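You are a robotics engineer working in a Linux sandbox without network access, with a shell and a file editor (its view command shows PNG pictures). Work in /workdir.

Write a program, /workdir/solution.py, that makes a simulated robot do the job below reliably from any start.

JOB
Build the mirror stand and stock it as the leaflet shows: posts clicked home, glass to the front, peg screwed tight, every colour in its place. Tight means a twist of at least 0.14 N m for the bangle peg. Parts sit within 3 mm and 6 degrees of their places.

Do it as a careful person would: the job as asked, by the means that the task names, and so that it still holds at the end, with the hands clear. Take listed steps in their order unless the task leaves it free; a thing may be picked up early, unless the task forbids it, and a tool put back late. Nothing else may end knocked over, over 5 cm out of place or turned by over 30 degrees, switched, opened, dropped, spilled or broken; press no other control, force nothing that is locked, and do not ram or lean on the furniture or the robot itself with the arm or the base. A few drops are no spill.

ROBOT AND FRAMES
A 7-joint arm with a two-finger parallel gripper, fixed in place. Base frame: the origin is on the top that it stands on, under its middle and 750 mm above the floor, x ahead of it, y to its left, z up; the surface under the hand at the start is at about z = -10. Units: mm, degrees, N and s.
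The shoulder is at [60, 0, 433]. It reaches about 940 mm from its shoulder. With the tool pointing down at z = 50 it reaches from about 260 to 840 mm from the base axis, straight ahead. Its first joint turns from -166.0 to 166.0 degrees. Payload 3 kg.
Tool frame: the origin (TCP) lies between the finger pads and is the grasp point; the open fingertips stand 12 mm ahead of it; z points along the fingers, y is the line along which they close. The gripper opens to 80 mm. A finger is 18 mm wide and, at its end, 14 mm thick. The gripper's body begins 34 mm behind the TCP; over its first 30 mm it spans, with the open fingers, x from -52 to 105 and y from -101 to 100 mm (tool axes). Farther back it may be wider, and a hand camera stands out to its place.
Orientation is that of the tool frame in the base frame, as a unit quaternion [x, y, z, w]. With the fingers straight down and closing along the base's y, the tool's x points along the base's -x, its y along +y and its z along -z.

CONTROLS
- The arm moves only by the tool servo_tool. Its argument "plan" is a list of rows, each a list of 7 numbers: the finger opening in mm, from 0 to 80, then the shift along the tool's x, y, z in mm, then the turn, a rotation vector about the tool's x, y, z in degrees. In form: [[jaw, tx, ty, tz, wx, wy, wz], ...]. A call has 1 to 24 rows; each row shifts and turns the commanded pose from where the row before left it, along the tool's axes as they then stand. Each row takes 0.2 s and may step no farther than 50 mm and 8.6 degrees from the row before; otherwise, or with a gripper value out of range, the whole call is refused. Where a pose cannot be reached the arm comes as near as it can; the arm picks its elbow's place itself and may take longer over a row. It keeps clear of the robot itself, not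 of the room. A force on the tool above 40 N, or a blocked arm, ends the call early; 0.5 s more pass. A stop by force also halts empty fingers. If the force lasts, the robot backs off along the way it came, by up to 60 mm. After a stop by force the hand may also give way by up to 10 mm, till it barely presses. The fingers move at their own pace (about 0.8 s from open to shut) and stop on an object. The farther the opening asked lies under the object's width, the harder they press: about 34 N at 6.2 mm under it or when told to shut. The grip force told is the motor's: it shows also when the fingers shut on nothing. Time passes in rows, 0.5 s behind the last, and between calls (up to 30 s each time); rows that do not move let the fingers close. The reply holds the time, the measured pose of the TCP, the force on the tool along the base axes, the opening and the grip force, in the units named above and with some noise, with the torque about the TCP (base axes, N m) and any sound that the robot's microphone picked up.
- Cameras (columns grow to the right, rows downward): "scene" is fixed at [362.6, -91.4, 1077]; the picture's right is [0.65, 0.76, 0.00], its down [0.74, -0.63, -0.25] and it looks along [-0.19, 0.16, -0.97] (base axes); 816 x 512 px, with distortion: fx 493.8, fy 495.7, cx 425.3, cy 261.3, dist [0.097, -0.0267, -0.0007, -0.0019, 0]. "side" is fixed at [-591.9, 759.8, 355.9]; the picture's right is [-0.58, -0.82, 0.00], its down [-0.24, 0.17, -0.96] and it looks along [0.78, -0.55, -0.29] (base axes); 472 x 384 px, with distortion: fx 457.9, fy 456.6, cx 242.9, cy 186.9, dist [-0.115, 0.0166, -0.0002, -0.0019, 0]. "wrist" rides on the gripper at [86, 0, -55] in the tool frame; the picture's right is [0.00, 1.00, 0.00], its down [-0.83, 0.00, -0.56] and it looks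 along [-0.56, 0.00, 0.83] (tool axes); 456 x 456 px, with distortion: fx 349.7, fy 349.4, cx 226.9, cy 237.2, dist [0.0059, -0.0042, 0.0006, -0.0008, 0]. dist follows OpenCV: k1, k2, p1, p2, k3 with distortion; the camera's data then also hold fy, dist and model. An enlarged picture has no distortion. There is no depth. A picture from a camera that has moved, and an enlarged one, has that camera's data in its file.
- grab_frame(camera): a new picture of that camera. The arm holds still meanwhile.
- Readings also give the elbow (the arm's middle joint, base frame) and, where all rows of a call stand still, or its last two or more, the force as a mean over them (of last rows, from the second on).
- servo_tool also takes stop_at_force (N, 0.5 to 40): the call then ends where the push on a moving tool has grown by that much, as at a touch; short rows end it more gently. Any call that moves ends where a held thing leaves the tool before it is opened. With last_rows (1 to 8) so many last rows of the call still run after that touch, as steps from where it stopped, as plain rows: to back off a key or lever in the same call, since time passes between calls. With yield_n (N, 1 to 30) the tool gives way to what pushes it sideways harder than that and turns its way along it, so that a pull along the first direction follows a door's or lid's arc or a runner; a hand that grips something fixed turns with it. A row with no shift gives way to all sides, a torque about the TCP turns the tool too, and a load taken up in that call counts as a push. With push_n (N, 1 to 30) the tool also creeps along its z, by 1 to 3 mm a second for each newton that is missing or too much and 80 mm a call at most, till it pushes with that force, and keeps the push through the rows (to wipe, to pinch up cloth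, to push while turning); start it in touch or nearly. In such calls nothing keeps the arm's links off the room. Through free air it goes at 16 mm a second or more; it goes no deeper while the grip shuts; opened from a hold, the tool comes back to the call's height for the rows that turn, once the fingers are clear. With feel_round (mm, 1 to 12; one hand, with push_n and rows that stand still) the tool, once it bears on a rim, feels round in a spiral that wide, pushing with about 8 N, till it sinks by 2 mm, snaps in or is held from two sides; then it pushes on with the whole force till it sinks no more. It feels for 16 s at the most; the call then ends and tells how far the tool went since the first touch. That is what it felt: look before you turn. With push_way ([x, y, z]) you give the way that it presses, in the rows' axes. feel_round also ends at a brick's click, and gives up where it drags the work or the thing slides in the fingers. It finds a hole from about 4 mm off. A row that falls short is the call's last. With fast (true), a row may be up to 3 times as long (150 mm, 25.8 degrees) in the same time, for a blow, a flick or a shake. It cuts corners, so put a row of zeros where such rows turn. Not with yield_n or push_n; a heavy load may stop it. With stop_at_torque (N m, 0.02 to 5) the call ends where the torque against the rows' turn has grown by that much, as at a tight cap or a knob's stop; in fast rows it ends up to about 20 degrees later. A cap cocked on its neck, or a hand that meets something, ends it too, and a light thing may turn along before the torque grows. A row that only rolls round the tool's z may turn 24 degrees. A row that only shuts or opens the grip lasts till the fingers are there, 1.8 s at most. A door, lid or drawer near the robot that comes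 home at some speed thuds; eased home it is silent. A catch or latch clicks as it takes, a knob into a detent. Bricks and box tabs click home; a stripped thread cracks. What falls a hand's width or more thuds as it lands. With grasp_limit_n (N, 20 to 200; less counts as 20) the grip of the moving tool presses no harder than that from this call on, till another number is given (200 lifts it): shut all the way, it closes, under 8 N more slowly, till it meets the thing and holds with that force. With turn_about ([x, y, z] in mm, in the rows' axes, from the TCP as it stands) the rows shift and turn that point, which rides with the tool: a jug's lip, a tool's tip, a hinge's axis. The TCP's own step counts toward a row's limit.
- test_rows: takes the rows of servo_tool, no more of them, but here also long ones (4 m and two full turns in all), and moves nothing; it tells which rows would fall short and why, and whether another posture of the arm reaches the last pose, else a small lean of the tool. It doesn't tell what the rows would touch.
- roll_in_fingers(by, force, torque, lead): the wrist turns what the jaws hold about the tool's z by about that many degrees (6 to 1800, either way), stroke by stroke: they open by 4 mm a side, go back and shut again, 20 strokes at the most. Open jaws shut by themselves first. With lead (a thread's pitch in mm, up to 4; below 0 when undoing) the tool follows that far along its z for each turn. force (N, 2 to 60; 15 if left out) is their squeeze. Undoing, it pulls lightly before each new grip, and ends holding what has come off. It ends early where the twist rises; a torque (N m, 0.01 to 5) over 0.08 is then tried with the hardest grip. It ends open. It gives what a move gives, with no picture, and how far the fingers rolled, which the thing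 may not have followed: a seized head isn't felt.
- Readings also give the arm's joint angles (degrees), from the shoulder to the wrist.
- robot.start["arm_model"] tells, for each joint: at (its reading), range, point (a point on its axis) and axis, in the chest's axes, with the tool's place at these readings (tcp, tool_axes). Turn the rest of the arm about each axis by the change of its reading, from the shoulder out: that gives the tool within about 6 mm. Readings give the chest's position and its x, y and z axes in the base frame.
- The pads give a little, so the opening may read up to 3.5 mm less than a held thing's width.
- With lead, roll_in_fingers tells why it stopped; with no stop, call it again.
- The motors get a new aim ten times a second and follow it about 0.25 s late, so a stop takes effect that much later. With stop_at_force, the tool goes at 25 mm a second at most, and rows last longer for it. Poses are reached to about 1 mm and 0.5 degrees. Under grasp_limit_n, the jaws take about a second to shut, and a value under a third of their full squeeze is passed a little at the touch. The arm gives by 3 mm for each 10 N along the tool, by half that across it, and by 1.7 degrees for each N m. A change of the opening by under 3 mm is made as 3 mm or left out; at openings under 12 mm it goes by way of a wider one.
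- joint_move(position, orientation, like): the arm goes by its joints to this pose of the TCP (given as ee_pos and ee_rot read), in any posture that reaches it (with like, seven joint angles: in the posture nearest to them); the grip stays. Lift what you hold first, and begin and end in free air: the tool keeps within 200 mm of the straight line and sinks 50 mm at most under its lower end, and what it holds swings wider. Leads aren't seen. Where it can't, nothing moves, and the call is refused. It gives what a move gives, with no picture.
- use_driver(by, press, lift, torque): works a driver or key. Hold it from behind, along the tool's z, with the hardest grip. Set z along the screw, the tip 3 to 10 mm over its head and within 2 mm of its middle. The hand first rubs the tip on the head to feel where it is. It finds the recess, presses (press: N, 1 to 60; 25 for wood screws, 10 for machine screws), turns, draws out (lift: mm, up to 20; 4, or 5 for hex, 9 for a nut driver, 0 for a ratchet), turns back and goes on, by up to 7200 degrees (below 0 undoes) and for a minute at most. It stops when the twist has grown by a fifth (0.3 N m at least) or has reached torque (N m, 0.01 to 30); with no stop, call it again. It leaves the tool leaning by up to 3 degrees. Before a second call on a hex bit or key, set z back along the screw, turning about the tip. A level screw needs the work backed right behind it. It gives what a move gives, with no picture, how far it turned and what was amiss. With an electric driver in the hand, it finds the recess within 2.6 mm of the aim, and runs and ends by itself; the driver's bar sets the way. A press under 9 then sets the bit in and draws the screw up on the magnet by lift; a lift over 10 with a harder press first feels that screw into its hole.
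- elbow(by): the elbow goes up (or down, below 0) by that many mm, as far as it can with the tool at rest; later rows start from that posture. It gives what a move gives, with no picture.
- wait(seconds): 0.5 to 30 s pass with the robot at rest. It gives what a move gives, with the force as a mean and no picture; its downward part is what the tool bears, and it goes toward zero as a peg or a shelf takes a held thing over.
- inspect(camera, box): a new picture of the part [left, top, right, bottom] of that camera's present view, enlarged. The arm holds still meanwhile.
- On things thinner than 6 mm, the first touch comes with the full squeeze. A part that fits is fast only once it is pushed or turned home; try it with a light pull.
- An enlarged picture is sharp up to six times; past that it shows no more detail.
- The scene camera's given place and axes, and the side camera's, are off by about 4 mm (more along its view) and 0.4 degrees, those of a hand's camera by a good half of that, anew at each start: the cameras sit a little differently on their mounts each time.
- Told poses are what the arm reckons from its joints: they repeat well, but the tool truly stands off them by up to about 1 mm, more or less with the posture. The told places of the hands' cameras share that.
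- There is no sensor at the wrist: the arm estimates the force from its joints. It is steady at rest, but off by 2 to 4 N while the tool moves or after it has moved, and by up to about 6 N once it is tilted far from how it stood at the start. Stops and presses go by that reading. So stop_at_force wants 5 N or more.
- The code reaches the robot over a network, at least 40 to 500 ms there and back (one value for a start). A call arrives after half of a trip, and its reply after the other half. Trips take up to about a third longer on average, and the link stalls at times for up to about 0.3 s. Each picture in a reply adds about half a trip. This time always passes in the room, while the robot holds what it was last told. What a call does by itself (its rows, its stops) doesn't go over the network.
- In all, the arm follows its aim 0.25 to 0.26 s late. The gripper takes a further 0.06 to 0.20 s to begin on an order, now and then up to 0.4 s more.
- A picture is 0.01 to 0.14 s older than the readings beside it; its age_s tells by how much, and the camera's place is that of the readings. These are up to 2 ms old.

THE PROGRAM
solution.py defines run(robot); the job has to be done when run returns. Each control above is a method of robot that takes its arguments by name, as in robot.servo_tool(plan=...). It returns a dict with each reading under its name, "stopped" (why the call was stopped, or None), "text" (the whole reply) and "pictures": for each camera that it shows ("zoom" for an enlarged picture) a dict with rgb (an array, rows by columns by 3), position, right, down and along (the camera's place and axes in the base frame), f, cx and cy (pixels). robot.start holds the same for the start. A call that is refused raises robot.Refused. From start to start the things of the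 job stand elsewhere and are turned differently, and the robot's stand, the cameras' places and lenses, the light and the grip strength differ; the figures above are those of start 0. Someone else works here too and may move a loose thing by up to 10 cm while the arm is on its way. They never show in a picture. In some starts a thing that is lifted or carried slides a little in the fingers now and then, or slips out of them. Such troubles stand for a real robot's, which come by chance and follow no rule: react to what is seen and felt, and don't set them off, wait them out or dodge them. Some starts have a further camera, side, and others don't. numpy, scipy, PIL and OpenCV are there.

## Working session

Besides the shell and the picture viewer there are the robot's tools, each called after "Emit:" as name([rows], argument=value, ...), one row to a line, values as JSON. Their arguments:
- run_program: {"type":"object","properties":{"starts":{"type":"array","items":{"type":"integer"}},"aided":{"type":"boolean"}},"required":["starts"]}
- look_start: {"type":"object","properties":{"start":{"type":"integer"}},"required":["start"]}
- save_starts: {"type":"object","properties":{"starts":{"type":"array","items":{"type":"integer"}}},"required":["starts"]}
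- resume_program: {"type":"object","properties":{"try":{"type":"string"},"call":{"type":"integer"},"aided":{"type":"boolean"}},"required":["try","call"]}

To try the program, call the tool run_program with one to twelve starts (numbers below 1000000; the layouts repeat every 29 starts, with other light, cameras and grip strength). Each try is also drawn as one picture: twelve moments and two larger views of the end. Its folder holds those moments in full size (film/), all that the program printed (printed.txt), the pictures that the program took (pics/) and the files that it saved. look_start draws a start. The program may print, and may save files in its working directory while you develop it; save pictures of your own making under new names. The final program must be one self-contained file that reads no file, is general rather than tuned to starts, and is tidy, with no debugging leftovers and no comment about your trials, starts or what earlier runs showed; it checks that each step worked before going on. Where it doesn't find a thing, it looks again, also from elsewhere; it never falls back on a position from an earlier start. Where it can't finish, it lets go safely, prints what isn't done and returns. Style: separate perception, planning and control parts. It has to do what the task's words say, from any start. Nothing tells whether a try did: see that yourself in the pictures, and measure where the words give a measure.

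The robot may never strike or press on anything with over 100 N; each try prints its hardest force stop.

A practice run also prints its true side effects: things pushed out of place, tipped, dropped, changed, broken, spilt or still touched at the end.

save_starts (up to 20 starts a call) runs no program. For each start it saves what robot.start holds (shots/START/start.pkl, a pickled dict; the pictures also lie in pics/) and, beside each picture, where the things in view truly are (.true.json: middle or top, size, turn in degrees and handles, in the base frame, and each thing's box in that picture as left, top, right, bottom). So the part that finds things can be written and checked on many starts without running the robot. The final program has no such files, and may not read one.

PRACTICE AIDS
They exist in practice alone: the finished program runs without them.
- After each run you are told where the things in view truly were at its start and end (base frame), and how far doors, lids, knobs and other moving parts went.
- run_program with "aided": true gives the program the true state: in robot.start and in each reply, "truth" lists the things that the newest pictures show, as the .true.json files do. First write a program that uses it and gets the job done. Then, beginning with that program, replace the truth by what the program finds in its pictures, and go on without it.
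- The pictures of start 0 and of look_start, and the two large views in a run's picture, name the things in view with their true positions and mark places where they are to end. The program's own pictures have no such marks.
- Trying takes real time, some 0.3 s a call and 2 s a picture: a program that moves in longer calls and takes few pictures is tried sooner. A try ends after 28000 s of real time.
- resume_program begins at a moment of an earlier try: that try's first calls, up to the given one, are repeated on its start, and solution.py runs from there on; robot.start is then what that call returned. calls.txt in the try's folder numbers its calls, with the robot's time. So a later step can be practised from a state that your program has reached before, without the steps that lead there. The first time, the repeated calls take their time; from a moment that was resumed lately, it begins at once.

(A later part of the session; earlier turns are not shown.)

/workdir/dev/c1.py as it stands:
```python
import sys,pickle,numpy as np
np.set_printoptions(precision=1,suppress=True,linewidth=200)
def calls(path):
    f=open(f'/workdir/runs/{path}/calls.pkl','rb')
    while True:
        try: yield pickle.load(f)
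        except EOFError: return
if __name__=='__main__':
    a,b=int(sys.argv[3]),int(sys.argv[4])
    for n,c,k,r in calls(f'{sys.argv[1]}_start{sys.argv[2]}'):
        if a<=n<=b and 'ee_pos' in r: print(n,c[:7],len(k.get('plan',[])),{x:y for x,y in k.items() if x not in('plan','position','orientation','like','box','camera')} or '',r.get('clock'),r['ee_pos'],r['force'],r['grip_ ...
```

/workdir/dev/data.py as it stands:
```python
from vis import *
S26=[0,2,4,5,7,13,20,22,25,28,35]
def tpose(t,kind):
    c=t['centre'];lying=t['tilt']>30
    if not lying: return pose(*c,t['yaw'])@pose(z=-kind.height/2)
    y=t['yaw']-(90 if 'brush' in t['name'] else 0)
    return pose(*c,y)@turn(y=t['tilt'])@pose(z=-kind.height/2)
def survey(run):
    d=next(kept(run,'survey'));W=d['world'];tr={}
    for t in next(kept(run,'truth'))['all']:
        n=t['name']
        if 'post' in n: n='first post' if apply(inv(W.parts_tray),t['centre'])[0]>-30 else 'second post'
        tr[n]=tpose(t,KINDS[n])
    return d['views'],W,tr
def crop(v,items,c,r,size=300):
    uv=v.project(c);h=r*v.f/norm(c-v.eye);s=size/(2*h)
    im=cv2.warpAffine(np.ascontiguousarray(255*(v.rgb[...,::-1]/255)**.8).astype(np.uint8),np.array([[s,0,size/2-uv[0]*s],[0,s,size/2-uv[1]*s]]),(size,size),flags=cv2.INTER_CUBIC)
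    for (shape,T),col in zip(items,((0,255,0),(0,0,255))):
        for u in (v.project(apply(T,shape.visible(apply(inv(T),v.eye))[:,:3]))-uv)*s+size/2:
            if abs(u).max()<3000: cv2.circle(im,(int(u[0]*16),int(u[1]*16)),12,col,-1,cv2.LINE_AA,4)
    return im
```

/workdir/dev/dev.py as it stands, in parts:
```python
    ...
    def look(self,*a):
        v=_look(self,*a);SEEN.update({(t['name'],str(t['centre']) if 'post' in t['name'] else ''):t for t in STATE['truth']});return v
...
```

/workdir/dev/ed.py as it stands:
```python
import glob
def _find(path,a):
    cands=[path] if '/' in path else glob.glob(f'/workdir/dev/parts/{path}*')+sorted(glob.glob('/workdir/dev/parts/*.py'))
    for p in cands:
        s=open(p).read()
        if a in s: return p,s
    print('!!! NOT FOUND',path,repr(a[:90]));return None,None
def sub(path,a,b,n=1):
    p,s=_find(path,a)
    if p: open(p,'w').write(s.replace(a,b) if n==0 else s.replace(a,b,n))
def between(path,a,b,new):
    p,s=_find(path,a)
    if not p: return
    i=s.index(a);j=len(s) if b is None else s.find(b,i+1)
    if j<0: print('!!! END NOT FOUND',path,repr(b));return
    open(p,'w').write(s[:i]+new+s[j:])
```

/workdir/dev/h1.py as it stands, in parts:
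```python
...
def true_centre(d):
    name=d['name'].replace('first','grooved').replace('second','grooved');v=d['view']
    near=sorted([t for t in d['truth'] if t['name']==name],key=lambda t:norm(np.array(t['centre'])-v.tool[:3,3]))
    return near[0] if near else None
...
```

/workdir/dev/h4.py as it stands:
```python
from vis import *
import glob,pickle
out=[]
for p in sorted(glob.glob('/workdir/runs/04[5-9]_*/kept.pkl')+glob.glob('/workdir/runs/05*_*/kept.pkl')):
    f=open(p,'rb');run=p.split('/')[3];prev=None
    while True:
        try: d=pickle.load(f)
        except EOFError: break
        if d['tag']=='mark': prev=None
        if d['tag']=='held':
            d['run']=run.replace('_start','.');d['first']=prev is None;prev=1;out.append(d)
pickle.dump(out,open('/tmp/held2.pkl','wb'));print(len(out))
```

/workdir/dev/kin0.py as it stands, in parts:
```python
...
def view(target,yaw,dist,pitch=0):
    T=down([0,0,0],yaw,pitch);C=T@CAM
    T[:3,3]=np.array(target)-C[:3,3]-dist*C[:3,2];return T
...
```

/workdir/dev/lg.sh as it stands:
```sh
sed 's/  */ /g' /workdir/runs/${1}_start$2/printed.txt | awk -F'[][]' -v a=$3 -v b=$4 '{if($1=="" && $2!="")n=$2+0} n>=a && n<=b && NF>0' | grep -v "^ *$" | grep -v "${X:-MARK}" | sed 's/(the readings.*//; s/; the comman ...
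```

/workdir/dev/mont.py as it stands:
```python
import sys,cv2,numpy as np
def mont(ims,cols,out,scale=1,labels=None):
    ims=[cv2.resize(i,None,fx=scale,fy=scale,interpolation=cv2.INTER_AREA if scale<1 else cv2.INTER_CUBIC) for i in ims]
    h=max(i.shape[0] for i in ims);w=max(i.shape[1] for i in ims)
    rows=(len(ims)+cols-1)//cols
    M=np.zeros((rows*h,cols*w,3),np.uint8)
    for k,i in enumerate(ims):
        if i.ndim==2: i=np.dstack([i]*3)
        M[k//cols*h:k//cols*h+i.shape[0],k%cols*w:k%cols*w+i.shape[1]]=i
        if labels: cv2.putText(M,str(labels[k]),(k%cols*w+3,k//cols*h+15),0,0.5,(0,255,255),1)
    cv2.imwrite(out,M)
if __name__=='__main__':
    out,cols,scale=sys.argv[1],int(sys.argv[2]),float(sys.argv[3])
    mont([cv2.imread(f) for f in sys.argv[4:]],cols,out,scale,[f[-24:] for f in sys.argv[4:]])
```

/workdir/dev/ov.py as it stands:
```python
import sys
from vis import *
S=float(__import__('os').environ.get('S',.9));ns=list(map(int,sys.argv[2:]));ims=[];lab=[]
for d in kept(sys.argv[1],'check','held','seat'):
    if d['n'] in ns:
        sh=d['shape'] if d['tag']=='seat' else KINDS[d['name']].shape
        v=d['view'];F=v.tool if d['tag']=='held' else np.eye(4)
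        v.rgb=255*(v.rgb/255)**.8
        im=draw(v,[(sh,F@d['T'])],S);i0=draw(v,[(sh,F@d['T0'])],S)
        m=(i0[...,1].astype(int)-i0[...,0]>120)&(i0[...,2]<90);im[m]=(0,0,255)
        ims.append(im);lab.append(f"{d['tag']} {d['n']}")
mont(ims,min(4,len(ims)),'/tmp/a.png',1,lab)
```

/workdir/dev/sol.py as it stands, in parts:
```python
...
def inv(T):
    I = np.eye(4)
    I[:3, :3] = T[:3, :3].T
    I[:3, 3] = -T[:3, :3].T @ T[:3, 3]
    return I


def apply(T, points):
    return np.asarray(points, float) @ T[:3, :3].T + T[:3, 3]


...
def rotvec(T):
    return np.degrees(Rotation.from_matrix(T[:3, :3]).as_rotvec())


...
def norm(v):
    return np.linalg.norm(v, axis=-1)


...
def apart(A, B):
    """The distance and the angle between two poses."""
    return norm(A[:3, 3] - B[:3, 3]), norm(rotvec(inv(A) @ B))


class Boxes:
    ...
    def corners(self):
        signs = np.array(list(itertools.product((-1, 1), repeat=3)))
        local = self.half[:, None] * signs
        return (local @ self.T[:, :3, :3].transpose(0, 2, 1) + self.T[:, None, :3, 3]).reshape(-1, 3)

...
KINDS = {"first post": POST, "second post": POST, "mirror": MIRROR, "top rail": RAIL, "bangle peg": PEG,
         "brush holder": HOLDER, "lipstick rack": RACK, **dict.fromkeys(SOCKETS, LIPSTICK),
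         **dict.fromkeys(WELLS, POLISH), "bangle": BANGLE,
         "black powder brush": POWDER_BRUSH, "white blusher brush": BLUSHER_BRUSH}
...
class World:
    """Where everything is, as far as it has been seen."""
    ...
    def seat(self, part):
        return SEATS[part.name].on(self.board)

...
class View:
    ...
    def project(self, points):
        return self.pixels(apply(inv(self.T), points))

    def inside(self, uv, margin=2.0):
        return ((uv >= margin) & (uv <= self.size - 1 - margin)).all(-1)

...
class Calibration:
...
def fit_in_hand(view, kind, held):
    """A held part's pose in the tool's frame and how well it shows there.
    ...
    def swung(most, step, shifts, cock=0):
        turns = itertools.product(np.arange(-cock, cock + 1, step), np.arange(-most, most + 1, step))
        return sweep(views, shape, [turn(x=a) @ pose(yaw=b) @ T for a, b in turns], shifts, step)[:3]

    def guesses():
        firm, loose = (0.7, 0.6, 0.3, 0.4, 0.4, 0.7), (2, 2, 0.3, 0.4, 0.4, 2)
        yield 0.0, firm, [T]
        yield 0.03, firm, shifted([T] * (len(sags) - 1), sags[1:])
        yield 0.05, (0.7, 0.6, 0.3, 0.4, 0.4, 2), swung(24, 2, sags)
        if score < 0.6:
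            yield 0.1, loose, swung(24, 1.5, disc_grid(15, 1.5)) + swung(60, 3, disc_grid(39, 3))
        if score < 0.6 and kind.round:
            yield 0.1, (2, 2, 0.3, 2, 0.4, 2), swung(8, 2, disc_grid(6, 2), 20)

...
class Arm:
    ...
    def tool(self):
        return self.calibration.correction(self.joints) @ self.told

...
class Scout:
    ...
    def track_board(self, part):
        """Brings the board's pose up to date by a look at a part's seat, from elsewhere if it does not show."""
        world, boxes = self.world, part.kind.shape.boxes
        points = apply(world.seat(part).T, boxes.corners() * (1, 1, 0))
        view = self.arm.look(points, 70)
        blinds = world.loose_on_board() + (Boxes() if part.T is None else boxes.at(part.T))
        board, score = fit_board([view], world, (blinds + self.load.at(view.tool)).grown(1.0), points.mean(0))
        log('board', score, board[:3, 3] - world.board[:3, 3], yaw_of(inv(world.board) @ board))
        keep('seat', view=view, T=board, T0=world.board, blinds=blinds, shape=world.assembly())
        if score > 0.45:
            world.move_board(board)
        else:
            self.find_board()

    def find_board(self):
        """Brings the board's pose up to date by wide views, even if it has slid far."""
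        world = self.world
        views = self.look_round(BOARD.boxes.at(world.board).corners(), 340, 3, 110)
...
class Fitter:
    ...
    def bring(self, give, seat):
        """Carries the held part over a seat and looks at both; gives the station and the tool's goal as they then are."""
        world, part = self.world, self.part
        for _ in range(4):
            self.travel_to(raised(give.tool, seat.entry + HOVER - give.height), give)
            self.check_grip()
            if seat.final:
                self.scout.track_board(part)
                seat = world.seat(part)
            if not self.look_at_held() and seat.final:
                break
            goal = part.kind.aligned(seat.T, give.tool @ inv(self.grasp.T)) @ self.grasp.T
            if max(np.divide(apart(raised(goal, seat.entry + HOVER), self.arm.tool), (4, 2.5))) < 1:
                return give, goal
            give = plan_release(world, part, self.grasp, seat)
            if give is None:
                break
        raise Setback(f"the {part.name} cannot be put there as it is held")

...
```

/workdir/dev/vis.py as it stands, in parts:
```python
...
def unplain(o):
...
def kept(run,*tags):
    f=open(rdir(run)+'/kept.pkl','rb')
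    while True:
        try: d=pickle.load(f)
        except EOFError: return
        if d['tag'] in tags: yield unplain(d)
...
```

```bash
cd /workdir/dev; python3 c1.py 049 205 786 808 j | cut -c1-200; python3 - <<'EOF'
from vis import *
for i,c in enumerate(calls('49.205')):
    n=c.get('n',i)
    if 785<=n<=806:
        t=c.get('truth') or c.get('reply',{}).get('truth')
        if t:
            print(n,[(x['name'][:12],np.round(x.get('centre',x.get('top',0)),1).tolist()) for x in t if 'base' in x['name'] or 'black' in x['name'] or 'holder' in x['name']])
        else: print(n,list(c.keys()))
EOF
```

```text
786 servo_t 12  1556.1 [441.1, -273.1, 337.3] [2.5, -1.6, -0.3] 80.0 [  -8.1  -12.7  -30.   153.3  -20.6   19.6 -160.4]  
789 servo_t 24  1567.5 [453.6, -222.9, 76.1] [1.9, -0.6, 0.4] 80.0 [-28.5  33.1   2.8 142.4  23.9  -0.3 -43.2]  
790 servo_t 3  1569.4 [453.3, -222.9, 76.1] [2.1, -0.7, 0.6] 48.1 [-28.6  33.1   2.9 142.5  23.8  -0.3 -43.3]  
792 servo_t 1  1571.5 [453.4, -222.8, 76.0] [1.7, -0.4, 0.9] 48.1 [-28.8  33.1   3.  142.5  23.6  -0.3 -43.6]  
793 servo_t 8 {'stop_at_force': 9} 1574.0 [456.9, -223.3, 40.3] [2.5, -0.1, -0.7] 48.1 [-30.5  40.    4.7 138.8  23.1  -3.8 -43.8]  
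794 servo_t 1  1575.2 [455.9, -222.9, 47.2] [1.1, -0.2, -1.7] 48.1 [-30.3  38.7   4.5 139.6  23.1  -3.2 -43.7]  
795 servo_t 1  1576.3 [456.1, -223.0, 44.8] [2.0, -0.7, -1.0] 48.1 [-30.4  39.1   4.6 139.4  23.1  -3.4 -43.8]  
796 servo_t 1  1577.4 [456.1, -222.9, 42.2] [1.3, -0.5, -1.4] 48.1 [-30.6  39.6   4.7 139.1  23.   -3.7 -43.8]  
797 servo_t 9 {'stop_at_force': 9} 1580.2 [458.3, -223.6, 16.2] [1.3, -2.7, 1.6] 48.1 [-31.5  44.5   5.5 136.2  22.4  -5.9 -43.8]  
798 servo_t 3  1582.0 [458.7, -223.3, 16.2] [2.1, -2.0, 0.6] 30.4 [-31.7  44.5   5.6 136.2  22.4  -5.9 -43.8]  
799 servo_t 2  1583.6 [458.6, -223.0, 34.0] [1.5, -1.8, 0.0] 30.4 [-31.   41.2   5.  138.   22.5  -4.3 -43.5]  
801 servo_t 24  1591.0 [374.7, -65.9, 262.0] [2.5, -1.7, -1.5] 30.1 [ -65.4  -18.1   42.4  161.8   54.9   57.6 -146.2]  
802 servo_t 24  1596.7 [329.1, 83.9, 251.1] [3.5, -0.2, 0.6] 30.1 [ -22.1   40.8   50.6  125.6  -28.1  115.9 -164.2]  
803 servo_t 7  1599.1 [341.7, 122.2, 178.1] [1.8, -0.7, 1.1] 30.1 [  -0.3   57.8   43.6  117.6  -47.7  125.4 -165.2]  
806 servo_t 1 {'stop_at_force': 15.0} 1603.5 [340.8, 124.9, 169.3] [2.8, -0.8, -0.4] 30.1 [   0.4   59.3   43.1  116.5  -47.9  125.2 -165.9]  
807 servo_t 1  1604.7 [340.9, 124.8, 167.4] [2.8, -1.8, -0.3] 30.1 [   0.7   59.5   42.7  116.3  -47.9  125.1 -164.9]  
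808 servo_t 1  1605.9 [340.7, 125.9, 165.1] [2.9, -0.8, -0.1] 30.1 [   1.    59.9   42.5  116.   -48.   125.  -164.8]  Traceback (most recent call last):
  File "<stdin>", line 3, in <module>
AttributeError: 'tuple' object has no attribute 'get'
```

```bash
cd /workdir/dev; cat dev.py; cat h1.py; bash lg.sh 049 205 700 790 | grep -v relocate | cut -c1-160 | head -50
```

```text
# ---- dev only
import pickle,time,os,sys,json
np.set_printoptions(precision=2,suppress=True,linewidth=200)
CFG=json.load(open('/workdir/dev/cfg.json'))
KEPT=[];STATE={'n':0,'truth':[]};T0=time.time()
def log(*a): print(f"[{STATE['n']}]",*[round(float(x),2) if isinstance(x,(float,np.floating)) else x for x in a])
def plain(o):
    if isinstance(o,View): return dict(_v=1,told=o.told,tool=o.tool,joints=o.joints,T=o.T,f=o.f,centre=o.centre,png=cv2.imencode('.png',o.rgb.astype(np.uint8))[1],blinds=plain(o.blinds))
    if isinstance(o,Boxes): return dict(_b=1,T=o.T,half=o.half)
    if isinstance(o,Shape): return dict(_s=1,rows=o.edges.rows,boxes=plain(o.boxes))
    if isinstance(o,World): return dict(_w=1,f={k:v for k,v in o.__dict__.items() if k!='parts'},p={n:{k:v for k,v in p.__dict__.items() if k!='kind'} for n,p in o.parts.items()})
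    if isinstance(o,(list,tuple)): return [plain(x) for x in o]
    return copy.deepcopy(o)
def keep(tag,**k):
    with open('kept.pkl','ab') as f: pickle.dump(dict(tag=tag,n=STATE['n'],truth=STATE['truth'],**{a:plain(b) for a,b in k.items()}),f)
def mark(job):
    if STATE.get('last')==STATE['n'] and not STATE.get('end'): raise KeyboardInterrupt
    STATE['last']=STATE['n']
    log('MARK',round(time.time()-T0),'s');keep('mark',world=job.world,mount=job.arm.calibration.__dict__,jaw=job.arm.jaw)
_call=Arm.call
def call(self,control,**k):
    STATE['n']+=1
    try: r=_call(self,control,**k)
    except Setback as e: STATE['n']-=1;log('refused',np.array(k.get('like',[])),self.joints,str(e)[24:120]);raise
    with open('calls.pkl','ab') as f: pickle.dump((STATE['n'],control,k,{a:b for a,b in r.items() if a not in ('pictures','text')}),f)
    if r.get('truth') and 'job' in STATE:
        STATE['truth']=r['truth'];f=STATE['job'].fitter;held=f.part.name.replace('first','grooved').replace('second','grooved') if f.part else None
        if 'ee_pos' in r:
          near=sorted([t for t in r['truth'] if t['name']==held],key=lambda t:norm(np.array(t['centre'])-r['ee_pos']))
          if near and norm(np.array(near[0]['centre'])-r['ee_pos'])<110:
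            c=apply(inv(self.told),near[0]['centre']);o=STATE.get('inhand')
            if o is None or o[0]!=held: STATE['inhand']=(held,c)
            elif norm(c-o[1])>2.6 and self.jaw==0: log('TRUE SLIDE',held,c-o[1]);STATE['inhand']=(held,c)
          if not held: STATE['inhand']=None
          for t in r['truth']:
            if 'post' in t['name']: continue
            o=STATE.setdefault('where',{}).get(t['name']);STATE['where'][t['name']]=None if t['name']==held else t['centre']
            if o is not None and t['name']!=held and norm(np.array(o)-t['centre'])>4: log('TRUE MOVE',t['name'],o,t['centre'],t['tilt'],'tcp',r['ee_pos'])
          if held: STATE.setdefault('where',{})[held]=None
    extra={a:b for a,b in r.items() if not a.startswith('stopped in row') and a not in ('taken','stops so far','every row is in reach') and 'joints allow' not in a and 'times; it' not in a and a not in ('stopped','text','clock','ee_pos','ee_rot','force','mean force','torque','grip_width','grip_force','joint angles','elbow','truth','pictures','chest position','chest axes')}
    if extra or (r['stopped'] and 'as much as' not in r['stopped']): log('  <',control,extra,r['stopped'] if r['stopped'] and 'as much as' not in r['stopped'] else '')
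    return r
Arm.call=call
if CFG.get('aided'):
    SEEN={}
    _look=Arm.look
    def look(self,*a):
        v=_look(self,*a);SEEN.update({(t['name'],str(t['centre']) if 'post' in t['name'] else ''):t for t in STATE['truth']});return v
    Arm.look=look
    _survey=Scout.survey
    def survey(self): _survey(self);keep('truth',all=list(SEEN.values()));return True
    Scout.survey=survey
if 'run' in globals(): _run=run
else: _run=lambda robot: Job(robot).do()
_rec=Job.recover
def rec(self,s):
    _rec(self,s);STATE['sb']=STATE.get('sb',0)+(not isinstance(s,Moved))
    if STATE['sb']>=CFG.get('setbacks',4): raise KeyboardInterrupt
Job.recover=rec
_init=Job.__init__
def init(self,robot):
    _init(self,robot);STATE['job']=self
    if CFG.get('resume'):
        path,n=CFG['resume'];STATE['n']=n
        f=open(f'/workdir/runs/{path}/kept.pkl','rb')
        while True:
            d=pickle.load(f)
            if d['tag']=='mark' and d['n']==n: break
        self.world.__dict__.update(d['world']['f'])
        for k,v in d['world']['p'].items(): self.world.parts[k].__dict__.update(v)
        for p in self.world.parts.values():
            if p.placed: p.T=self.world.seat(p).T
        self.arm.calibration.__dict__,self.arm.jaw=d['mount'],d['jaw']
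        import glob
        self.arm.lenses={c:json.load(open(f'/workdir/runs/{CFG.get("first",path)}/pics/000_{c}.json'))|{'rgb':cv2.imread(f'/workdir/runs/{CFG.get("first",path)}/pics/000_{c}.png')} for c in ('wrist','scene')}
        Scout.survey=lambda self:True;self.world.room=self.world.room.copy()
Job.__init__=init
def run(robot):
    try: _run(robot)
    except (Setback,DeadEnd,KeyboardInterrupt) as e: print('ENDED',e)
    except Exception: import traceback;print('CRASH',traceback.format_exc())
    STATE['end']=1
    job=STATE['job'];mark(job)
    if job.world.board is not None: np.save('board.npy',job.world.board)
    print(' '*2600);print('open:',[n for n,p in job.world.parts.items() if not p.placed][:3],round(time.time()-T0),'s')
if CFG.get('script'): exec(open('/workdir/dev/'+CFG['script']).read())
from data import *
import sys,time
VERBOSE.clear()
def true_centre(d):
    name=d['name'].replace('first','grooved').replace('second','grooved');v=d['view']
    near=sorted([t for t in d['truth'] if t['name']==name],key=lambda t:norm(np.array(t['centre'])-v.tool[:3,3]))
    return near[0] if near else None
if __name__=='__main__':
  for run in sys.argv[1:]:
    n=0
    for d in kept(run,'held'):
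        k=KINDS[d['name']];v=d['view'];t=true_centre(d);n+=1
        if t is None: continue
        e=lambda T:apply(inv(v.tool),t['centre'])-apply(T,k.middle)
        tilt=lambda T:np.degrees(np.arccos(np.clip((v.tool@T)[2,2],-1,1)))
        ch=apart(d['T']@inv(d['T0']),pose())
        if norm(e(d['T']))>2.6 or abs(tilt(d['T'])-t['tilt'])>2 or ch[0]>3 or ch[1]>3:
            pads=turn(x=-90);sc=refine([v.in_frame(v.tool@pads)],k.shape,inv(pads)@d['T0'],(0.7,0.5,0.3,0.4,0.4,0.7),3.0,about=(0,0,0))[1].score
            print(run,d['n'],d['name'][:12],'e0',e(d['T0']).round(0),'e',e(d['T']).round(0),f"tilt {t['tilt']:.0f} {tilt(d['T0']):.0f} {tilt(d['T']):.0f}",rotvec(d['T']@inv(d['T0'])).round(0),f'{sc:.2f}')
    print(run,n)
[701] check teal nail polish 0.87 0.62 [-0.31 0.62 0.39] [ 0.05 0.31 -0.19]
[707] at grasp False [ 0.35 -0.21 -0.27] [0.2 0.24 0.23]
[708] grip 14.3 14 33.2 [ 2.16 -1.36 -0.23]
[709] carry True -0.15
[709] carry True -0.15
[712] off the path [-41.7 19.8 8.4 164.3 19.6 -10.4 -57.8]
[712] carry True -0.15
[714] off the path [-39.9 16.3 10.2 165.6 18.5 -10.7 -58. ]
[714] carry False -0.15
[728] by joints [ -64.26 27.26 22.73 159.25 -114.38 11.2 41.45] [ -64. 27.4 22.8 159.2 -115.4 11.5 42.9]
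[730] board 0.69 [-0.64 -0.7 -0. ] -0.08
[731] held 0.83 [ 1.01 -0.06 -0.61] [-0.07 0.38 0.01]
[734] above [-0.07 -0.44 14.69] [-0.29 -0.09 0.11] [ 2.8 -1.6 -0.8]
[735] sink False [-0.46 -0.26 3.68] [ 0.1 -2.5 0.2]
[736] pressed [-0.76 -0.26 0.07] [ 2.1 -0.8 -0.4] 
[739] board 0.72 [ 0.06 0.24 -0. ] -0.08
[740] check teal nail polish 0.9 0.78 [-0.54 -0.57 0.82] [ 0. 0.24 -0.09]
[740] placed teal nail polish True 1.08 0.24
[740] == bangle 0.2 1.77 lean 0.0 [ 0. 0. 15.] h 12.0 [ -53.92 47.25 -0.03 123. 0. 9.79 -173.92] [-31.43 36.18 3.2 162.92 5.77 -19.15 86.36]
[745] check bangle 0.59 0.8 [ 3.37 -0.41 -0.13] [-0.04 -0.08 0. ]
Setback: the bangle has shifted
[746] == bangle 0.28 1.71 lean 0.0 [ 0. 0. 18.] h 10.0 [-53.73 46.93 0.03 122.86 0. 10.16 -98.69] [-31.42 35.93 3.21 163.04 5.78 -19.02 86.36]
[750] check bangle 0.68 0.8 [ 0.47 0.17 -0.15] [-0.05 0.07 -7. ]
[756] at grasp False [-0.19 0.19 0.08] [-0.07 -0.12 -0.13]
[757] grip 58.7 60 33.0 [ 1.56 -1.58 -0.81]
[758] carry True 0
[762] board 0.65 [-0.52 -0.67 -0. ] 0.13
[763] held 0.72 [ 0.48 -0.09 0.13] [ 0.02 -0.01 -0. ]
[766] above [ 0.01 0.95 54.5 ] [-0.23 -0.05 0.12] [ 2.2 -1.3 -0.8]
[767] sink False [-0.02 -0.28 44.99] [ 1.8 -1.2 -0.2]
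[768] sink False [ 0.15 0.13 10.55] [ 1.9 -0.8 -0.8]
[771] board 0.64 [ 0.11 0.26 -0. ] 0.05
[772] check bangle 0.59 0.8 [-0.8 -0.78 0.06] [-0. 0. 11.67]
[772] placed bangle True 1.12 0.01
[772] == black powder brush 3.08 1.85 lean 90.0 [ -5.8 -1.55 111. ] h 0.0 [-48.91 45.33 12.28 127.65 13.75 16.03 -37.62] [ 36.98 52.03 6.98 115.6 -34.14 103.5 -
[776] check black powder brush 0.12 0.03 [-0.3 0.97 0. ] [0. 0. 0.04]
Setback: the black powder brush is not where it was
[787] tray shift False 0.0
[787] tray shift 0 0.78
[787] spot black powder brush 0.67 [ 411. -218.3 5.88 0.99 -0.12 0.09]
[787] == black powder brush 4.02 1.85 lean 90.0 [ -6. 0. 111.] h 0.0 [-42.18 45.8 1.98 130.82 -59.51 -1.65 25.69] [ 36.98 52.03 6.98 115.6 -34.14 103.5 -182.42]
```

```bash
cd /workdir/dev; python3 - <<'EOF'
from vis import *
for n,c,k,r in calls('49.205'):
    if 770<=n<=806 and r.get('truth'):
        print(n,c[:5],[(x['name'][:12],np.round(x['centre'],1).tolist(),x.get('tilt')) for x in r['truth'] if 'base' in x['name'] or 'black' in x['name'] or 'holder' in x['name'] or 'board' in x['name']])
EOF
S=.75 python3 ov.py 49.205 805 845 804
```

```text
770 servo [('brush holder', [321.0, 116.0, 27.0], 0), ('black powder', [411.0, -218.0, 6.0], 85)]
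771 inspe [('brush holder', [321.0, 116.0, 27.0], 0), ('black powder', [411.0, -218.0, 6.0], 85)]
772 inspe [('brush holder', [321.0, 116.0, 27.0], 0), ('black powder', [411.0, -218.0, 6.0], 85)]
773 test_ [('brush holder', [321.0, 116.0, 27.0], 0), ('black powder', [411.0, -218.0, 6.0], 85)]
774 servo [('brush holder', [321.0, 116.0, 27.0], 0), ('black powder', [411.0, -218.0, 6.0], 85)]
775 servo [('brush holder', [321.0, 116.0, 27.0], 0), ('black powder', [411.0, -218.0, 6.0], 85)]
776 inspe [('brush holder', [321.0, 116.0, 27.0], 0), ('black powder', [411.0, -218.0, 6.0], 85)]
777 servo [('brush holder', [321.0, 116.0, 27.0], 0), ('black powder', [411.0, -218.0, 6.0], 85)]
778 test_ [('brush holder', [321.0, 116.0, 27.0], 0), ('black powder', [411.0, -218.0, 6.0], 85)]
779 servo [('brush holder', [321.0, 116.0, 27.0], 0), ('black powder', [411.0, -218.0, 6.0], 85)]
780 servo [('brush holder', [321.0, 116.0, 27.0], 0), ('black powder', [411.0, -218.0, 6.0], 85)]
781 inspe [('brush holder', [321.0, 116.0, 27.0], 0), ('black powder', [411.0, -218.0, 6.0], 85)]
782 test_ [('brush holder', [321.0, 116.0, 27.0], 0), ('black powder', [411.0, -218.0, 6.0], 85)]
783 servo [('brush holder', [321.0, 116.0, 27.0], 0), ('black powder', [411.0, -218.0, 6.0], 85)]
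784 inspe [('brush holder', [321.0, 116.0, 27.0], 0), ('black powder', [411.0, -218.0, 6.0], 85)]
785 test_ [('brush holder', [321.0, 116.0, 27.0], 0), ('black powder', [411.0, -218.0, 6.0], 85)]
786 servo [('brush holder', [321.0, 116.0, 27.0], 0), ('black powder', [411.0, -218.0, 6.0], 85)]
787 inspe [('brush holder', [321.0, 116.0, 27.0], 0), ('black powder', [411.0, -218.0, 6.0], 85)]
788 test_ [('brush holder', [321.0, 116.0, 27.0], 0), ('black powder', [411.0, -218.0, 6.0], 85)]
789 servo [('brush holder', [321.0, 116.0, 27.0], 0), ('black powder', [411.0, -218.0, 6.0], 85)]
790 servo [('brush holder', [321.0, 116.0, 27.0], 0), ('black powder', [411.0, -218.0, 6.0], 85)]
791 inspe [('brush holder', [321.0, 116.0, 27.0], 0), ('black powder', [411.0, -218.0, 6.0], 85)]
792 servo [('brush holder', [321.0, 116.0, 27.0], 0), ('black powder', [411.0, -218.0, 6.0], 85)]
793 servo [('brush holder', [321.0, 116.0, 27.0], 0), ('black powder', [411.0, -218.0, 6.0], 85)]
794 servo [('brush holder', [321.0, 116.0, 27.0], 0), ('black powder', [411.0, -218.0, 6.0], 85)]
795 servo [('brush holder', [321.0, 116.0, 27.0], 0), ('black powder', [411.0, -218.0, 6.0], 85)]
796 servo [('brush holder', [321.0, 116.0, 27.0], 0), ('black powder', [411.0, -218.0, 6.0], 85)]
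797 servo [('brush holder', [321.0, 116.0, 27.0], 0), ('black powder', [411.0, -215.0, 6.0], 85)]
798 servo [('brush holder', [321.0, 116.0, 27.0], 0), ('black powder', [410.0, -217.0, 6.0], 85)]
799 servo [('brush holder', [321.0, 116.0, 27.0], 0), ('black powder', [410.0, -217.0, 24.0], 85)]
800 test_ [('brush holder', [321.0, 116.0, 27.0], 0), ('black powder', [410.0, -217.0, 24.0], 85)]
801 servo [('brush holder', [321.0, 116.0, 27.0], 0), ('black powder', [364.0, -104.0, 230.0], 57)]
802 servo [('brush holder', [321.0, 116.0, 27.0], 0), ('black powder', [333.0, 83.0, 200.0], 10)]
803 servo [('brush holder', [321.0, 116.0, 27.0], 0), ('black powder', [344.0, 115.0, 127.0], 4)]
804 inspe [('brush holder', [321.0, 116.0, 27.0], 0), ('black powder', [344.0, 115.0, 127.0], 4)]
805 inspe [('brush holder', [321.0, 116.0, 27.0], 0), ('black powder', [344.0, 115.0, 127.0], 4)]
806 servo [('brush holder', [321.0, 116.0, 27.0], 0), ('black powder', [341.0, 118.0, 118.0], 3)]
```

View /tmp/a.png

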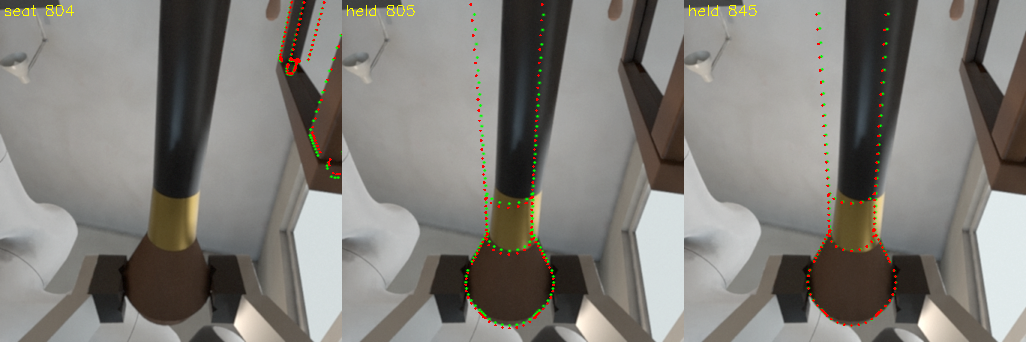

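```bash
cd /workdir/dev; python3 h4.py; cat > s9.py <<'EOF'
from vis import *
import sys
tot=0
for p in sorted(glob.glob('/workdir/runs/04[89]_*')):
    run=p.split('/')[3].replace('_start','.');name=None
    ds=list(kept(run,'seat','held','check'))
    for d,e in zip(ds,ds[1:]):
        if d['tag']!='seat' or e['tag']=='seat': continue
        W=World();W.board=d['T0'];part=W.parts[e['name']];v=d['view'];tot+=1
        pts=apply(W.seat(part).T,part.kind.shape.boxes.corners()*(1,1,0))
        ins=v.inside(v.project(pts)).mean()
        sh=norm(apply(d['T']@inv(d['T0']),pts.mean(0))-pts.mean(0))
        if ins<.3 or sh>2: print(run,d['n'],e['tag'],e['name'][:14],f'{ins:.2f} {sh:.1f}')
print(tot)
EOF
python3 s9.py
```

```text
1048
048.139 572 held black powder b 1.00 2.2
048.154 488 held black powder b 0.00 0.1
048.183 526 held black powder b 0.00 7.3
048.183 530 held black powder b 0.00 0.4
048.183 550 check black powder b 0.03 6.0
048.200 670 held black powder b 0.00 0.1
048.201 617 held black powder b 0.00 1.3
048.202 646 held black powder b 0.00 0.9
048.204 530 held yellow nail po 1.00 2.1
048.204 567 held teal nail poli 1.00 2.8
048.204 651 held black powder b 0.00 1.1
049.205 804 held black powder b 0.00 3.1
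049.205 844 held black powder b 0.00 0.0
049.205 945 held white blusher  0.00 0.9
049.205 975 held black powder b 0.00 0.0
049.205 1002 held black powder b 0.00 0.0
049.205 1018 held black powder b 0.00 0.0
049.205 1050 held black powder b 0.00 0.0
049.205 1122 held black powder b 0.00 0.0
049.205 1138 held black powder b 0.00 0.0
049.205 1167 held black powder b 0.00 0.0
049.207 670 held white blusher  0.00 1.6
049.207 674 held white blusher  0.00 0.6
049.207 758 held black powder b 0.00 0.7
049.207 762 held black powder b 0.00 0.3
049.208 443 held brush holder 1.00 2.6
049.208 836 held black powder b 0.00 0.4
049.208 876 held black powder b 0.00 0.7
049.209 580 held black powder b 0.00 0.6
049.210 884 held black powder b 0.06 0.2
049.213 635 held black powder b 0.00 0.8
049.214 586 held black powder b 0.00 0.8
049.215 626 held black powder b 0.00 0.6
049.215 641 check black powder b 0.12 0.6
049.216 242 held top rail 0.00 0.5
049.216 554 held yellow nail po 1.00 2.1
049.216 674 held white blusher  0.00 0.6
049.216 714 held white blusher  0.00 1.1
049.218 653 held black powder b 0.00 0.4
049.218 662 check black powder b 0.16 0.4
783
```

```bash
cd /workdir/runs; for d in 04[3-9]_*; do grep -h "board again\|\] board 0" $d/printed.txt | tr -d '[]' | awk -v d=$d '{n=NF; x=$(n-3); y=$(n-2); if (x*x+y*y>25) print d,$0}'; done | head -40; echo; for d in 04[6-9]_*; do grep -h "TRUE MOVE" $d/printed.txt | head -3 | sed "s/^/$d /" | cut -c1-150; done | head -70
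```

```text
045_start0 96 board again 0.84 -5.73 -4.91 -0.   -0.19
045_start1 104 board again 0.81 -4.77 -4.54 -0.   0.07
045_start28 88 board again 0.86 -3.65 -3.77 -0.   -0.18
045_start35 94 board again 0.85 -7.38 -0.04 -0.   -0.49
046_start0 96 board again 0.85 -5.53 -4.71 -0.   -0.22
046_start104 97 board again 0.85 -7.73  0.58 -0.   -0.51
046_start105 107 board again 0.86 -7.11  0.05 -0.   -0.39
046_start4 81 board again 0.84 -6.11 -7.15 -0.   0.34
046_start8 102 board again 0.79 -7.05 -0.36 -0.   -0.32
047_start118 99 board again 0.86 -6.6   0.82 -0.   -0.19
047_start126 88 board again 0.87 -4.92 -4.93 -0.   -0.25
047_start127 93 board again 0.88 -5.29 -5.13 -0.   -0.16
047_start128 96 board again 0.83 -5.56  4.29 -0.   -0.5
047_start139 96 board again 0.8 -5.47 -0.11 -0.   -0.06
047_start143 92 board again 0.83 -3.81 -4.11 -0.   -0.37
048_start139 96 board again 0.81 -5.24 -0.29 -0.   -0.29
048_start183 526 board 0.85  2.99  4.81 -0.   -4.68
048_start200 100 board again 0.74 -5.17 -0.97 -0.   -0.1
048_start202 88 board again 0.81 -3.47 -3.61 -0.   -0.43
048_start203 95 board again 0.8 -5.14 -4.53 -0.   -0.15
048_start204 103 board again 0.81 -6.9  -6.13 -0.   -0.27
049_start205 99 board again 0.81 -6.99 -0.18 -0.   -0.36
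049_start208 101 board again 0.79 -4.75  5.08 -0.   -0.17
049_start211 110 board again 0.85 -7.49 -0.08 -0.   0.0
049_start213 90 board again 0.81 -5.13 -5.22 -0.   0.33
049_start214 92 board again 0.85 -5.35 -5.27 -0.   -0.23
049_start215 102 board again 0.82 -5.88  4.4  -0.   -0.39

046_start100 [159] TRUE MOVE top rail [179.0, -13.0, 15.0] [186.0, 22.0, 16.0] 0 tcp [270.7, 29.7, 20.8]
046_start100 [159] TRUE MOVE bangle peg [270.0, -76.0, 27.0] [276.0, -41.0, 28.0] 0 tcp [270.7, 29.7, 20.8]
046_start100 [160] TRUE MOVE top rail [186.0, 22.0, 16.0] [193.0, 57.0, 16.0] 0 tcp [277.3, 64.8, 20.7]
046_start13 [149] TRUE MOVE top rail [182.0, 87.0, 18.0] [188.0, 123.0, 18.0] 0 tcp [268.1, 189.8, 22.4]
046_start13 [149] TRUE MOVE bangle peg [273.0, 24.0, 30.0] [279.0, 60.0, 30.0] 0 tcp [268.1, 189.8, 22.4]
046_start13 [150] TRUE MOVE top rail [188.0, 123.0, 18.0] [194.0, 151.0, 18.0] 0 tcp [273.5, 218.3, 23.2]
046_start20 [103] TRUE MOVE bangle peg [49.0, 296.0, 23.0] [51.0, 300.0, 23.0] 90 tcp [-35.8, 404.2, 127.4]
046_start20 [223] TRUE MOVE bangle peg [50.0, 300.0, 23.0] [60.0, 317.0, 23.0] 90 tcp [-24.8, 421.2, 23.0]
046_start20 [954] TRUE MOVE black powder brush [497.0, 95.0, 8.0] [489.0, 81.0, 8.0] 85 tcp [516.4, 78.6, 13.5]
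046_start22 [166] TRUE MOVE top rail [178.0, -17.0, 12.0] [198.0, 13.0, 12.0] 0 tcp [288.1, 64.3, 17.3]
046_start22 [166] TRUE MOVE bangle peg [257.0, -95.0, 24.0] [276.0, -64.0, 24.0] 0 tcp [288.1, 64.3, 17.3]
046_start22 [167] TRUE MOVE top rail [198.0, 13.0, 12.0] [216.0, 44.0, 12.0] 0 tcp [306.4, 95.4, 17.3]
046_start8 [124] TRUE MOVE bangle peg [245.0, 269.0, 26.0] [249.0, 268.0, 25.0] 90 tcp [235.4, 351.0, 130.5]
047_start101 [151] TRUE MOVE top rail [8.0, 233.0, 10.0] [-10.0, 264.0, 10.0] 0 tcp [-73.4, 349.3, 15.2]
047_start101 [151] TRUE MOVE bangle peg [75.0, 321.0, 22.0] [57.0, 351.0, 22.0] 0 tcp [-73.4, 349.3, 15.2]
047_start101 [152] TRUE MOVE top rail [-10.0, 264.0, 10.0] [-27.0, 296.0, 11.0] 0 tcp [-90.4, 381.2, 15.8]
047_start118 [110] TRUE MOVE bangle peg [250.0, 259.0, 18.0] [254.0, 260.0, 17.0] 90 tcp [278.4, 372.3, 122.9]
047_start118 [381] TRUE MOVE black powder brush [408.0, -245.0, 9.0] [411.0, -218.0, 3.0] 85 tcp [214.9, -435.1, 62.8]
048_start101 [150] TRUE MOVE top rail [9.0, 233.0, 10.0] [-9.0, 263.0, 10.0] 0 tcp [-72.4, 348.7, 15.8]
048_start101 [150] TRUE MOVE bangle peg [74.0, 321.0, 22.0] [57.0, 351.0, 22.0] 0 tcp [-72.4, 348.7, 15.8]
048_start101 [151] TRUE MOVE top rail [-9.0, 263.0, 10.0] [-27.0, 296.0, 10.0] 0 tcp [-90.4, 380.6, 16.2]
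048_start159 [145] TRUE MOVE top rail [9.0, 233.0, 19.0] [-9.0, 264.0, 19.0] 0 tcp [-72.2, 348.5, 24.1]
048_start159 [145] TRUE MOVE bangle peg [75.0, 321.0, 31.0] [57.0, 352.0, 31.0] 0 tcp [-72.2, 348.5, 24.1]
048_start159 [146] TRUE MOVE top rail [-9.0, 264.0, 19.0] [-26.0, 296.0, 20.0] 0 tcp [-89.1, 380.4, 25.4]
048_start188 [173] TRUE MOVE top rail [9.0, 232.0, 13.0] [-9.0, 264.0, 14.0] 0 tcp [-72.5, 347.7, 19.3]
048_start188 [173] TRUE MOVE bangle peg [75.0, 320.0, 25.0] [58.0, 351.0, 26.0] 0 tcp [-72.5, 347.7, 19.3]
048_start188 [174] TRUE MOVE top rail [-9.0, 264.0, 14.0] [-26.0, 296.0, 14.0] 0 tcp [-89.8, 379.9, 19.4]
048_start200 [127] TRUE MOVE bangle peg [264.0, 282.0, 21.0] [260.0, 284.0, 21.0] 90 tcp [258.0, 337.3, 126.0]
048_start202 [591] TRUE MOVE black powder brush [514.0, 121.0, 17.0] [530.0, 108.0, 17.0] 85 tcp [534.0, 70.8, 32.5]
049_start205 [485] TRUE MOVE black powder brush [408.0, -245.0, 12.0] [411.0, -218.0, 6.0] 85 tcp [214.6, -435.4, 65.4]
049_start208 [113] TRUE MOVE bangle peg [447.0, 91.0, 18.0] [448.0, 95.0, 17.0] 90 tcp [476.9, 152.5, 122.2]
049_start208 [212] TRUE MOVE bangle peg [447.0, 95.0, 18.0] [503.0, 96.0, 18.0] 90 tcp [498.0, 83.3, 59.3]
049_start208 [213] TRUE MOVE bangle peg [503.0, 96.0, 18.0] [534.0, 93.0, 18.0] 90 tcp [497.8, 83.3, 59.4]
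049_start210 [210] TRUE MOVE top rail [-56.0, 211.0, 6.0] [-32.0, 235.0, 6.0] 4 tcp [-11.3, 479.9, 18.5]
049_start210 [210] TRUE MOVE bangle peg [53.0, 363.0, 25.0] [80.0, 386.0, 25.0] 0 tcp [-11.3, 479.9, 18.5]
049_start210 [211] TRUE MOVE top rail [-32.0, 235.0, 6.0] [-7.0, 259.0, 6.0] 4 tcp [15.5, 504.1, 18.6]
049_start216 [200] TRUE MOVE top rail [181.0, -13.0, 13.0] [184.0, 3.0, 13.0] 0 tcp [268.4, 10.5, 17.5]
049_start216 [200] TRUE MOVE bangle peg [271.0, -75.0, 25.0] [274.0, -60.0, 25.0] 0 tcp [268.4, 10.5, 17.5]
049_start216 [201] TRUE MOVE top rail [184.0, 3.0, 13.0] [190.0, 37.0, 13.0] 0 tcp [274.7, 45.4, 17.3]
```

```bash
cd /workdir/dev; cat parts/70_job.py; cat build.py
```

```text
# ======================================================================= the job


class Job:
    def __init__(self, robot):
        self.arm, self.world = Arm(robot), World()
        self.scout = Scout(self.arm, self.world)
        self.fitter = Fitter(self.arm, self.world, self.scout)
        self.slides = []  # the poses of the things that were slid, with their shifts
        self.uneasy = False  # whether something went wrong that may have upset the work
        self.doubts = 0  # how often in a row no plan was found
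        self.pressed = set()  # the parts that have been pressed home in vain since they were last taken

    def work_on(self, parts):
        for part in parts:
            if self.world.depth_in_seat(part, part.T) and part.kind is PEG:
                return self.fitter.screw_home(part)
            if self.world.depth_in_seat(part, part.T) and part.kind is not BANGLE and part not in self.pressed:
                self.pressed.add(part)
                return self.fitter.press_home(part)
        plan = plan_step(self.world, parts)
        self.doubts = self.doubts + 1 if plan is None else 0
        if plan is None:
            for part in parts:
                part.lose()
            raise (Setback if self.doubts < 3 else DeadEnd)(f"there is no way to move the {parts[0].name}")
        if isinstance(plan, Slide):
            log('== slide', plan.T[:3, 3], plan.by)
            return self.slides.append((plan.T, self.fitter.slide(plan)))
        take, give, seat, part = plan
        log('==', part.name, take.cost, give.cost, 'lean', take.grasp.lean, take.grasp.T[:3, 3], 'h', give.height, take.q, give.q)
        self.pressed.discard(part)
        self.fitter.pick(part, take)
        return self.fitter.put(give, seat)

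    def open_parts(self, names):
        return [self.world.parts[name] for name in names if not self.world.parts[name].placed]

    def advance(self, names):
        """Does the next thing that a step needs; tells whether there was nothing left."""
        if self.uneasy:
            self.uneasy = False
            self.scout.inspect_work()
        self.scout.find_lost()
        parts = self.open_parts(names)
        if parts:
            mark(self)
            self.work_on(parts)
        return not parts

    def make_room(self):
        slide = plan_board_slide(self.world)
        if slide:
            self.fitter.slide(slide)
        return True

    def put_trays_back(self):
        """Slides a tray back that was slid aside; tells whether none is left that can be."""
        for tray in (self.world.parts_tray, self.world.stock_tray):
            back = -sum((by for T, by in self.slides if T is tray), np.zeros(3))
            for by in np.outer((0.95, 0.8, 0.65, 0.5), back) if norm(back) > 25 else ():
                slide = Slide(tray, by)
                if slides_freely(self.world, slide) and plan_hand(self.world, slide):
                    self.slides.append((tray, self.fitter.slide(slide)))
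                    return False
        return True

    def persist(self, tries, action, *arguments):
        """Repeats an action till it tells that it is through, recovering from setbacks."""
        for _ in range(tries):
            try:
                if action(*arguments):
                    return True
            except (Setback, ValueError) as setback:
                print("Setback:", setback)
                with contextlib.suppress(Setback):
                    self.recover(setback)
        return False

    def recover(self, setback):
        """Gets the hand empty, and keeps in mind where things went wrong."""
        fitter = self.fitter
        self.arm.set_jaw(self.arm.jaw)
        self.uneasy = not isinstance(setback, Moved) and len(self.open_parts(KINDS)) < len(KINDS)
        if not fitter.has_dropped() and self.scout.target is not None and not isinstance(setback, Moved):
            self.world.mishaps.append(self.scout.target)
        if fitter.part is not None:
            fitter.set_down()

    def do(self):
        if not self.persist(3, self.scout.survey):
            raise DeadEnd("not all things on the table could be made out")
        self.persist(2, self.make_room)
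        for _ in range(3):
            for names in STEPS:
                if not self.persist(10 + 5 * len(names), self.advance, names):
                    raise DeadEnd("a step does not work out")
            self.persist(6, self.put_trays_back)
            self.persist(3, self.scout.inspect_work)
            if not self.open_parts(KINDS):
                return


def run(robot):
    job = Job(robot)
    try:
        job.do()
    except DeadEnd as reason:
        print("Stopping:", reason)
        job.persist(6, job.put_trays_back)
        job.persist(3, job.scout.withdraw)
    left = [part.name for part in job.open_parts(KINDS)]
    print("Not done: " + ", ".join(left) if left else "The mirror stand is built and stocked.")
import glob,sys,ast
src=''.join(open(f).read() for f in sorted(glob.glob('/workdir/dev/parts/*.py')))
open('/workdir/dev/sol.py','w').write(src+'\nnp.set_printoptions(precision=2,suppress=True,linewidth=200)\nVERBOSE=[1]\ndef log(*a):\n    if VERBOSE: print(*[round(float(x),2) if isinstance(x,(float,np.floating)) else x for x in a])\ndef keep(*a,**k): pass\n')
def stripped(src):
    drop=set()
    for n in ast.walk(ast.parse(src)):
        if isinstance(n,ast.Expr) and isinstance(n.value,ast.Call) and getattr(n.value.func,'id','') in ('log','keep','mark'): drop|=set(range(n.lineno,n.end_lineno+1))
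    out=''.join(l for k,l in enumerate(src.splitlines(True),1) if k not in drop);ast.parse(out);return out
open('/workdir/dev/final.py','w').write(stripped(src))
if len(sys.argv)>1:
    open('/workdir/solution.py','w').write(stripped(src) if sys.argv[1]=='final' else src+'\n\n'+''.join(open('/workdir/dev/'+a).read() for a in sys.argv[1:]))
```

```bash
cd /workdir/dev && python3 - <<'EOF'
from ed import *
sub('30','''        if score < 0.6:
            yield 0.1, loose,''','''        if score < 0.72 and kind.round:
            yield 0.05, (0.7, 0.6, 0.3, 1.5, 0.4, 1), swung(3, 1, sags[:2], 8)
        if score < 0.6:
            yield 0.1, loose,''')
sub('62','''"""Brings the board's pose up to date by a look at a part's seat, from elsewhere if it does not show."""''',
'''"""Brings the board's pose up to date if the camera faces a part's seat; tells whether it showed from here."""''')
sub('62','''        view = self.arm.look(points, 70)
''','''        view = self.arm.look(points, 70)
        if view.inside(view.project(points)).mean() < 0.25:
            return False
''')
sub('62','''        else:
            self.find_board()

''','''        else:
            self.find_board()
        return score > 0.45

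''')
sub('64','''        world, part = self.world, self.part
        for _ in range(4):''','''        world, part, watch = self.world, self.part, seat.final
        for _ in range(4):''')
sub('64','''            if seat.final:
                self.scout.track_board(part)
                seat = world.seat(part)
            if not''','''            if watch:
                watch = self.scout.track_board(part)
                seat = world.seat(part)
            if not''')
EOF
python3 build.py dev.py; cat > h9.py <<'EOF'
from h1 import *
R=[d for d in pickle.load(open('/tmp/held2.pkl','rb')) if d['first'] and KINDS[d['name']].round][int(sys.argv[1])::2]
t0=time.time();low=[]
for d in R:
    d=unplain(d);v=d['view'];k=KINDS[d['name']];t=true_centre(d)
    if t is None or t['tilt']>170: continue
    T,sc=fit_in_hand(v,k,d['T0'])
    e=lambda T:apply(inv(v.tool),t['centre'])-apply(T,k.middle)
    tilt=lambda T:np.degrees(np.arccos(np.clip((v.tool@T)[2,2],-1,1)))
    if max(apart(T,d['T']))>.8 or sc<.55:
        print(d['run'],d['n'],d['name'][:9],'old',e(d['T']).round(1),'new',e(T).round(1),f"tilt {t['tilt']:.0f} {tilt(d['T']):.1f} {tilt(T):.1f}",rotvec(T@inv(d['T0'])).round().astype(int),f'{sc:.2f}')
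print(len(R),(time.time()-t0)/len(R))
EOF
(python3 h9.py 0 > /tmp/o0 & python3 h9.py 1 > /tmp/o1; wait); cat /tmp/o0 /tmp/o1
```

```text
045.22 517 white blu old [ 0.1  0.7 -0.9] new [-0.3  0.3 -0.8] tilt 2 1.6 2.6 [-2 -1  0] 0.81
045.33 597 white blu old [ 0.1 -0.5 -0.9] new [ 0.2 -0.1 -1. ] tilt 1 0.7 1.3 [ 1 -1 -1] 0.79
046.102 645 white blu old [-0.6  0.1 -0.7] new [-0.7  0.4 -0.7] tilt 1 0.3 1.0 [ 1  0 -1] 0.68
046.103 716 white blu old [ 0.3 -0.7 -0.4] new [-0.1 -0.5 -0.4] tilt 2 0.7 0.9 [0 0 0] 0.73
046.105 636 white blu old [-0.2 -0.2 -0.9] new [-0.4 -0.5 -0.9] tilt 1 0.4 0.7 [0 0 0] 0.80
046.13 571 white blu old [ 0.6 -0.7 -1.5] new [-0.2 -0.8 -0.9] tilt 8 7.8 7.8 [-7 -4  0] 0.78
046.20 900 white blu old [-1.5 -0.2 -0.2] new [ 0.4 -0.4 -1.3] tilt 1 3.2 0.4 [0 0 0] 0.73
046.22 566 white blu old [-0.1  0.1 -1.7] new [-0.6  0.5 -1.7] tilt 1 1.0 0.7 [ 0 -1  0] 0.83
047.118 712 black pow old [-0.8 -0.3  0.4] new [-0.3 -0.3 -0.9] tilt 0 0.9 0.3 [0 0 0] 0.85
047.128 633 black pow old [-1.2  0.4 -0. ] new [-0.7  0.4 -1. ] tilt 0 1.2 0.2 [0 0 0] 0.83
047.143 593 white blu old [ 1.   1.1 -1.4] new [ 0.   0.7 -0.7] tilt 4 4.4 3.8 [4 0 0] 0.79
049.205 805 black pow old [ 1.   3.4 -0.3] new [ 1.   3.4 -0.3] tilt 4 0.4 0.4 [0 0 0] 0.54
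184 0.4422321565773176
045.36 695 black pow old [-1.5  1.  -1. ] new [-0.3  1.2 -1.1] tilt 3 2.1 3.2 [ 2 -2  0] 0.78
045.5 613 white blu old [ 0.5  0.1 -1.3] new [ 0.3 -0.2 -1.4] tilt 0 0.5 0.3 [0 0 0] 0.81
046.22 720 black pow old [-0.1 -0.8  0.2] new [ 0.3 -1.3 -0.4] tilt 85 84.9 84.3 [0 0 0] 0.84
046.4 580 white blu old [-1.3  0.6  0.2] new [-1.6  0.8  0.2] tilt 1 0.3 1.0 [ 1  0 -1] 0.85
046.8 738 white blu old [-1.1  0.5 -0.5] new [-1.2  0.1 -0.7] tilt 0 1.0 0.7 [0 0 0] 0.82
047.118 762 white blu old [ 0.3 -0.4 -0.5] new [ 0.1 -0.8 -0.5] tilt 1 0.6 0.9 [0 0 0] 0.80
047.119 597 white blu old [ 0.2  0.7 -1.3] new [ 0.1  0.3 -1.3] tilt 1 0.3 0.4 [0 0 0] 0.80
047.139 587 white blu old [ 0.2 -0.7 -1.6] new [ 0.3 -0.2 -1.8] tilt 1 8.3 0.5 [0 0 0] 0.79
183 0.44131582291399846
```

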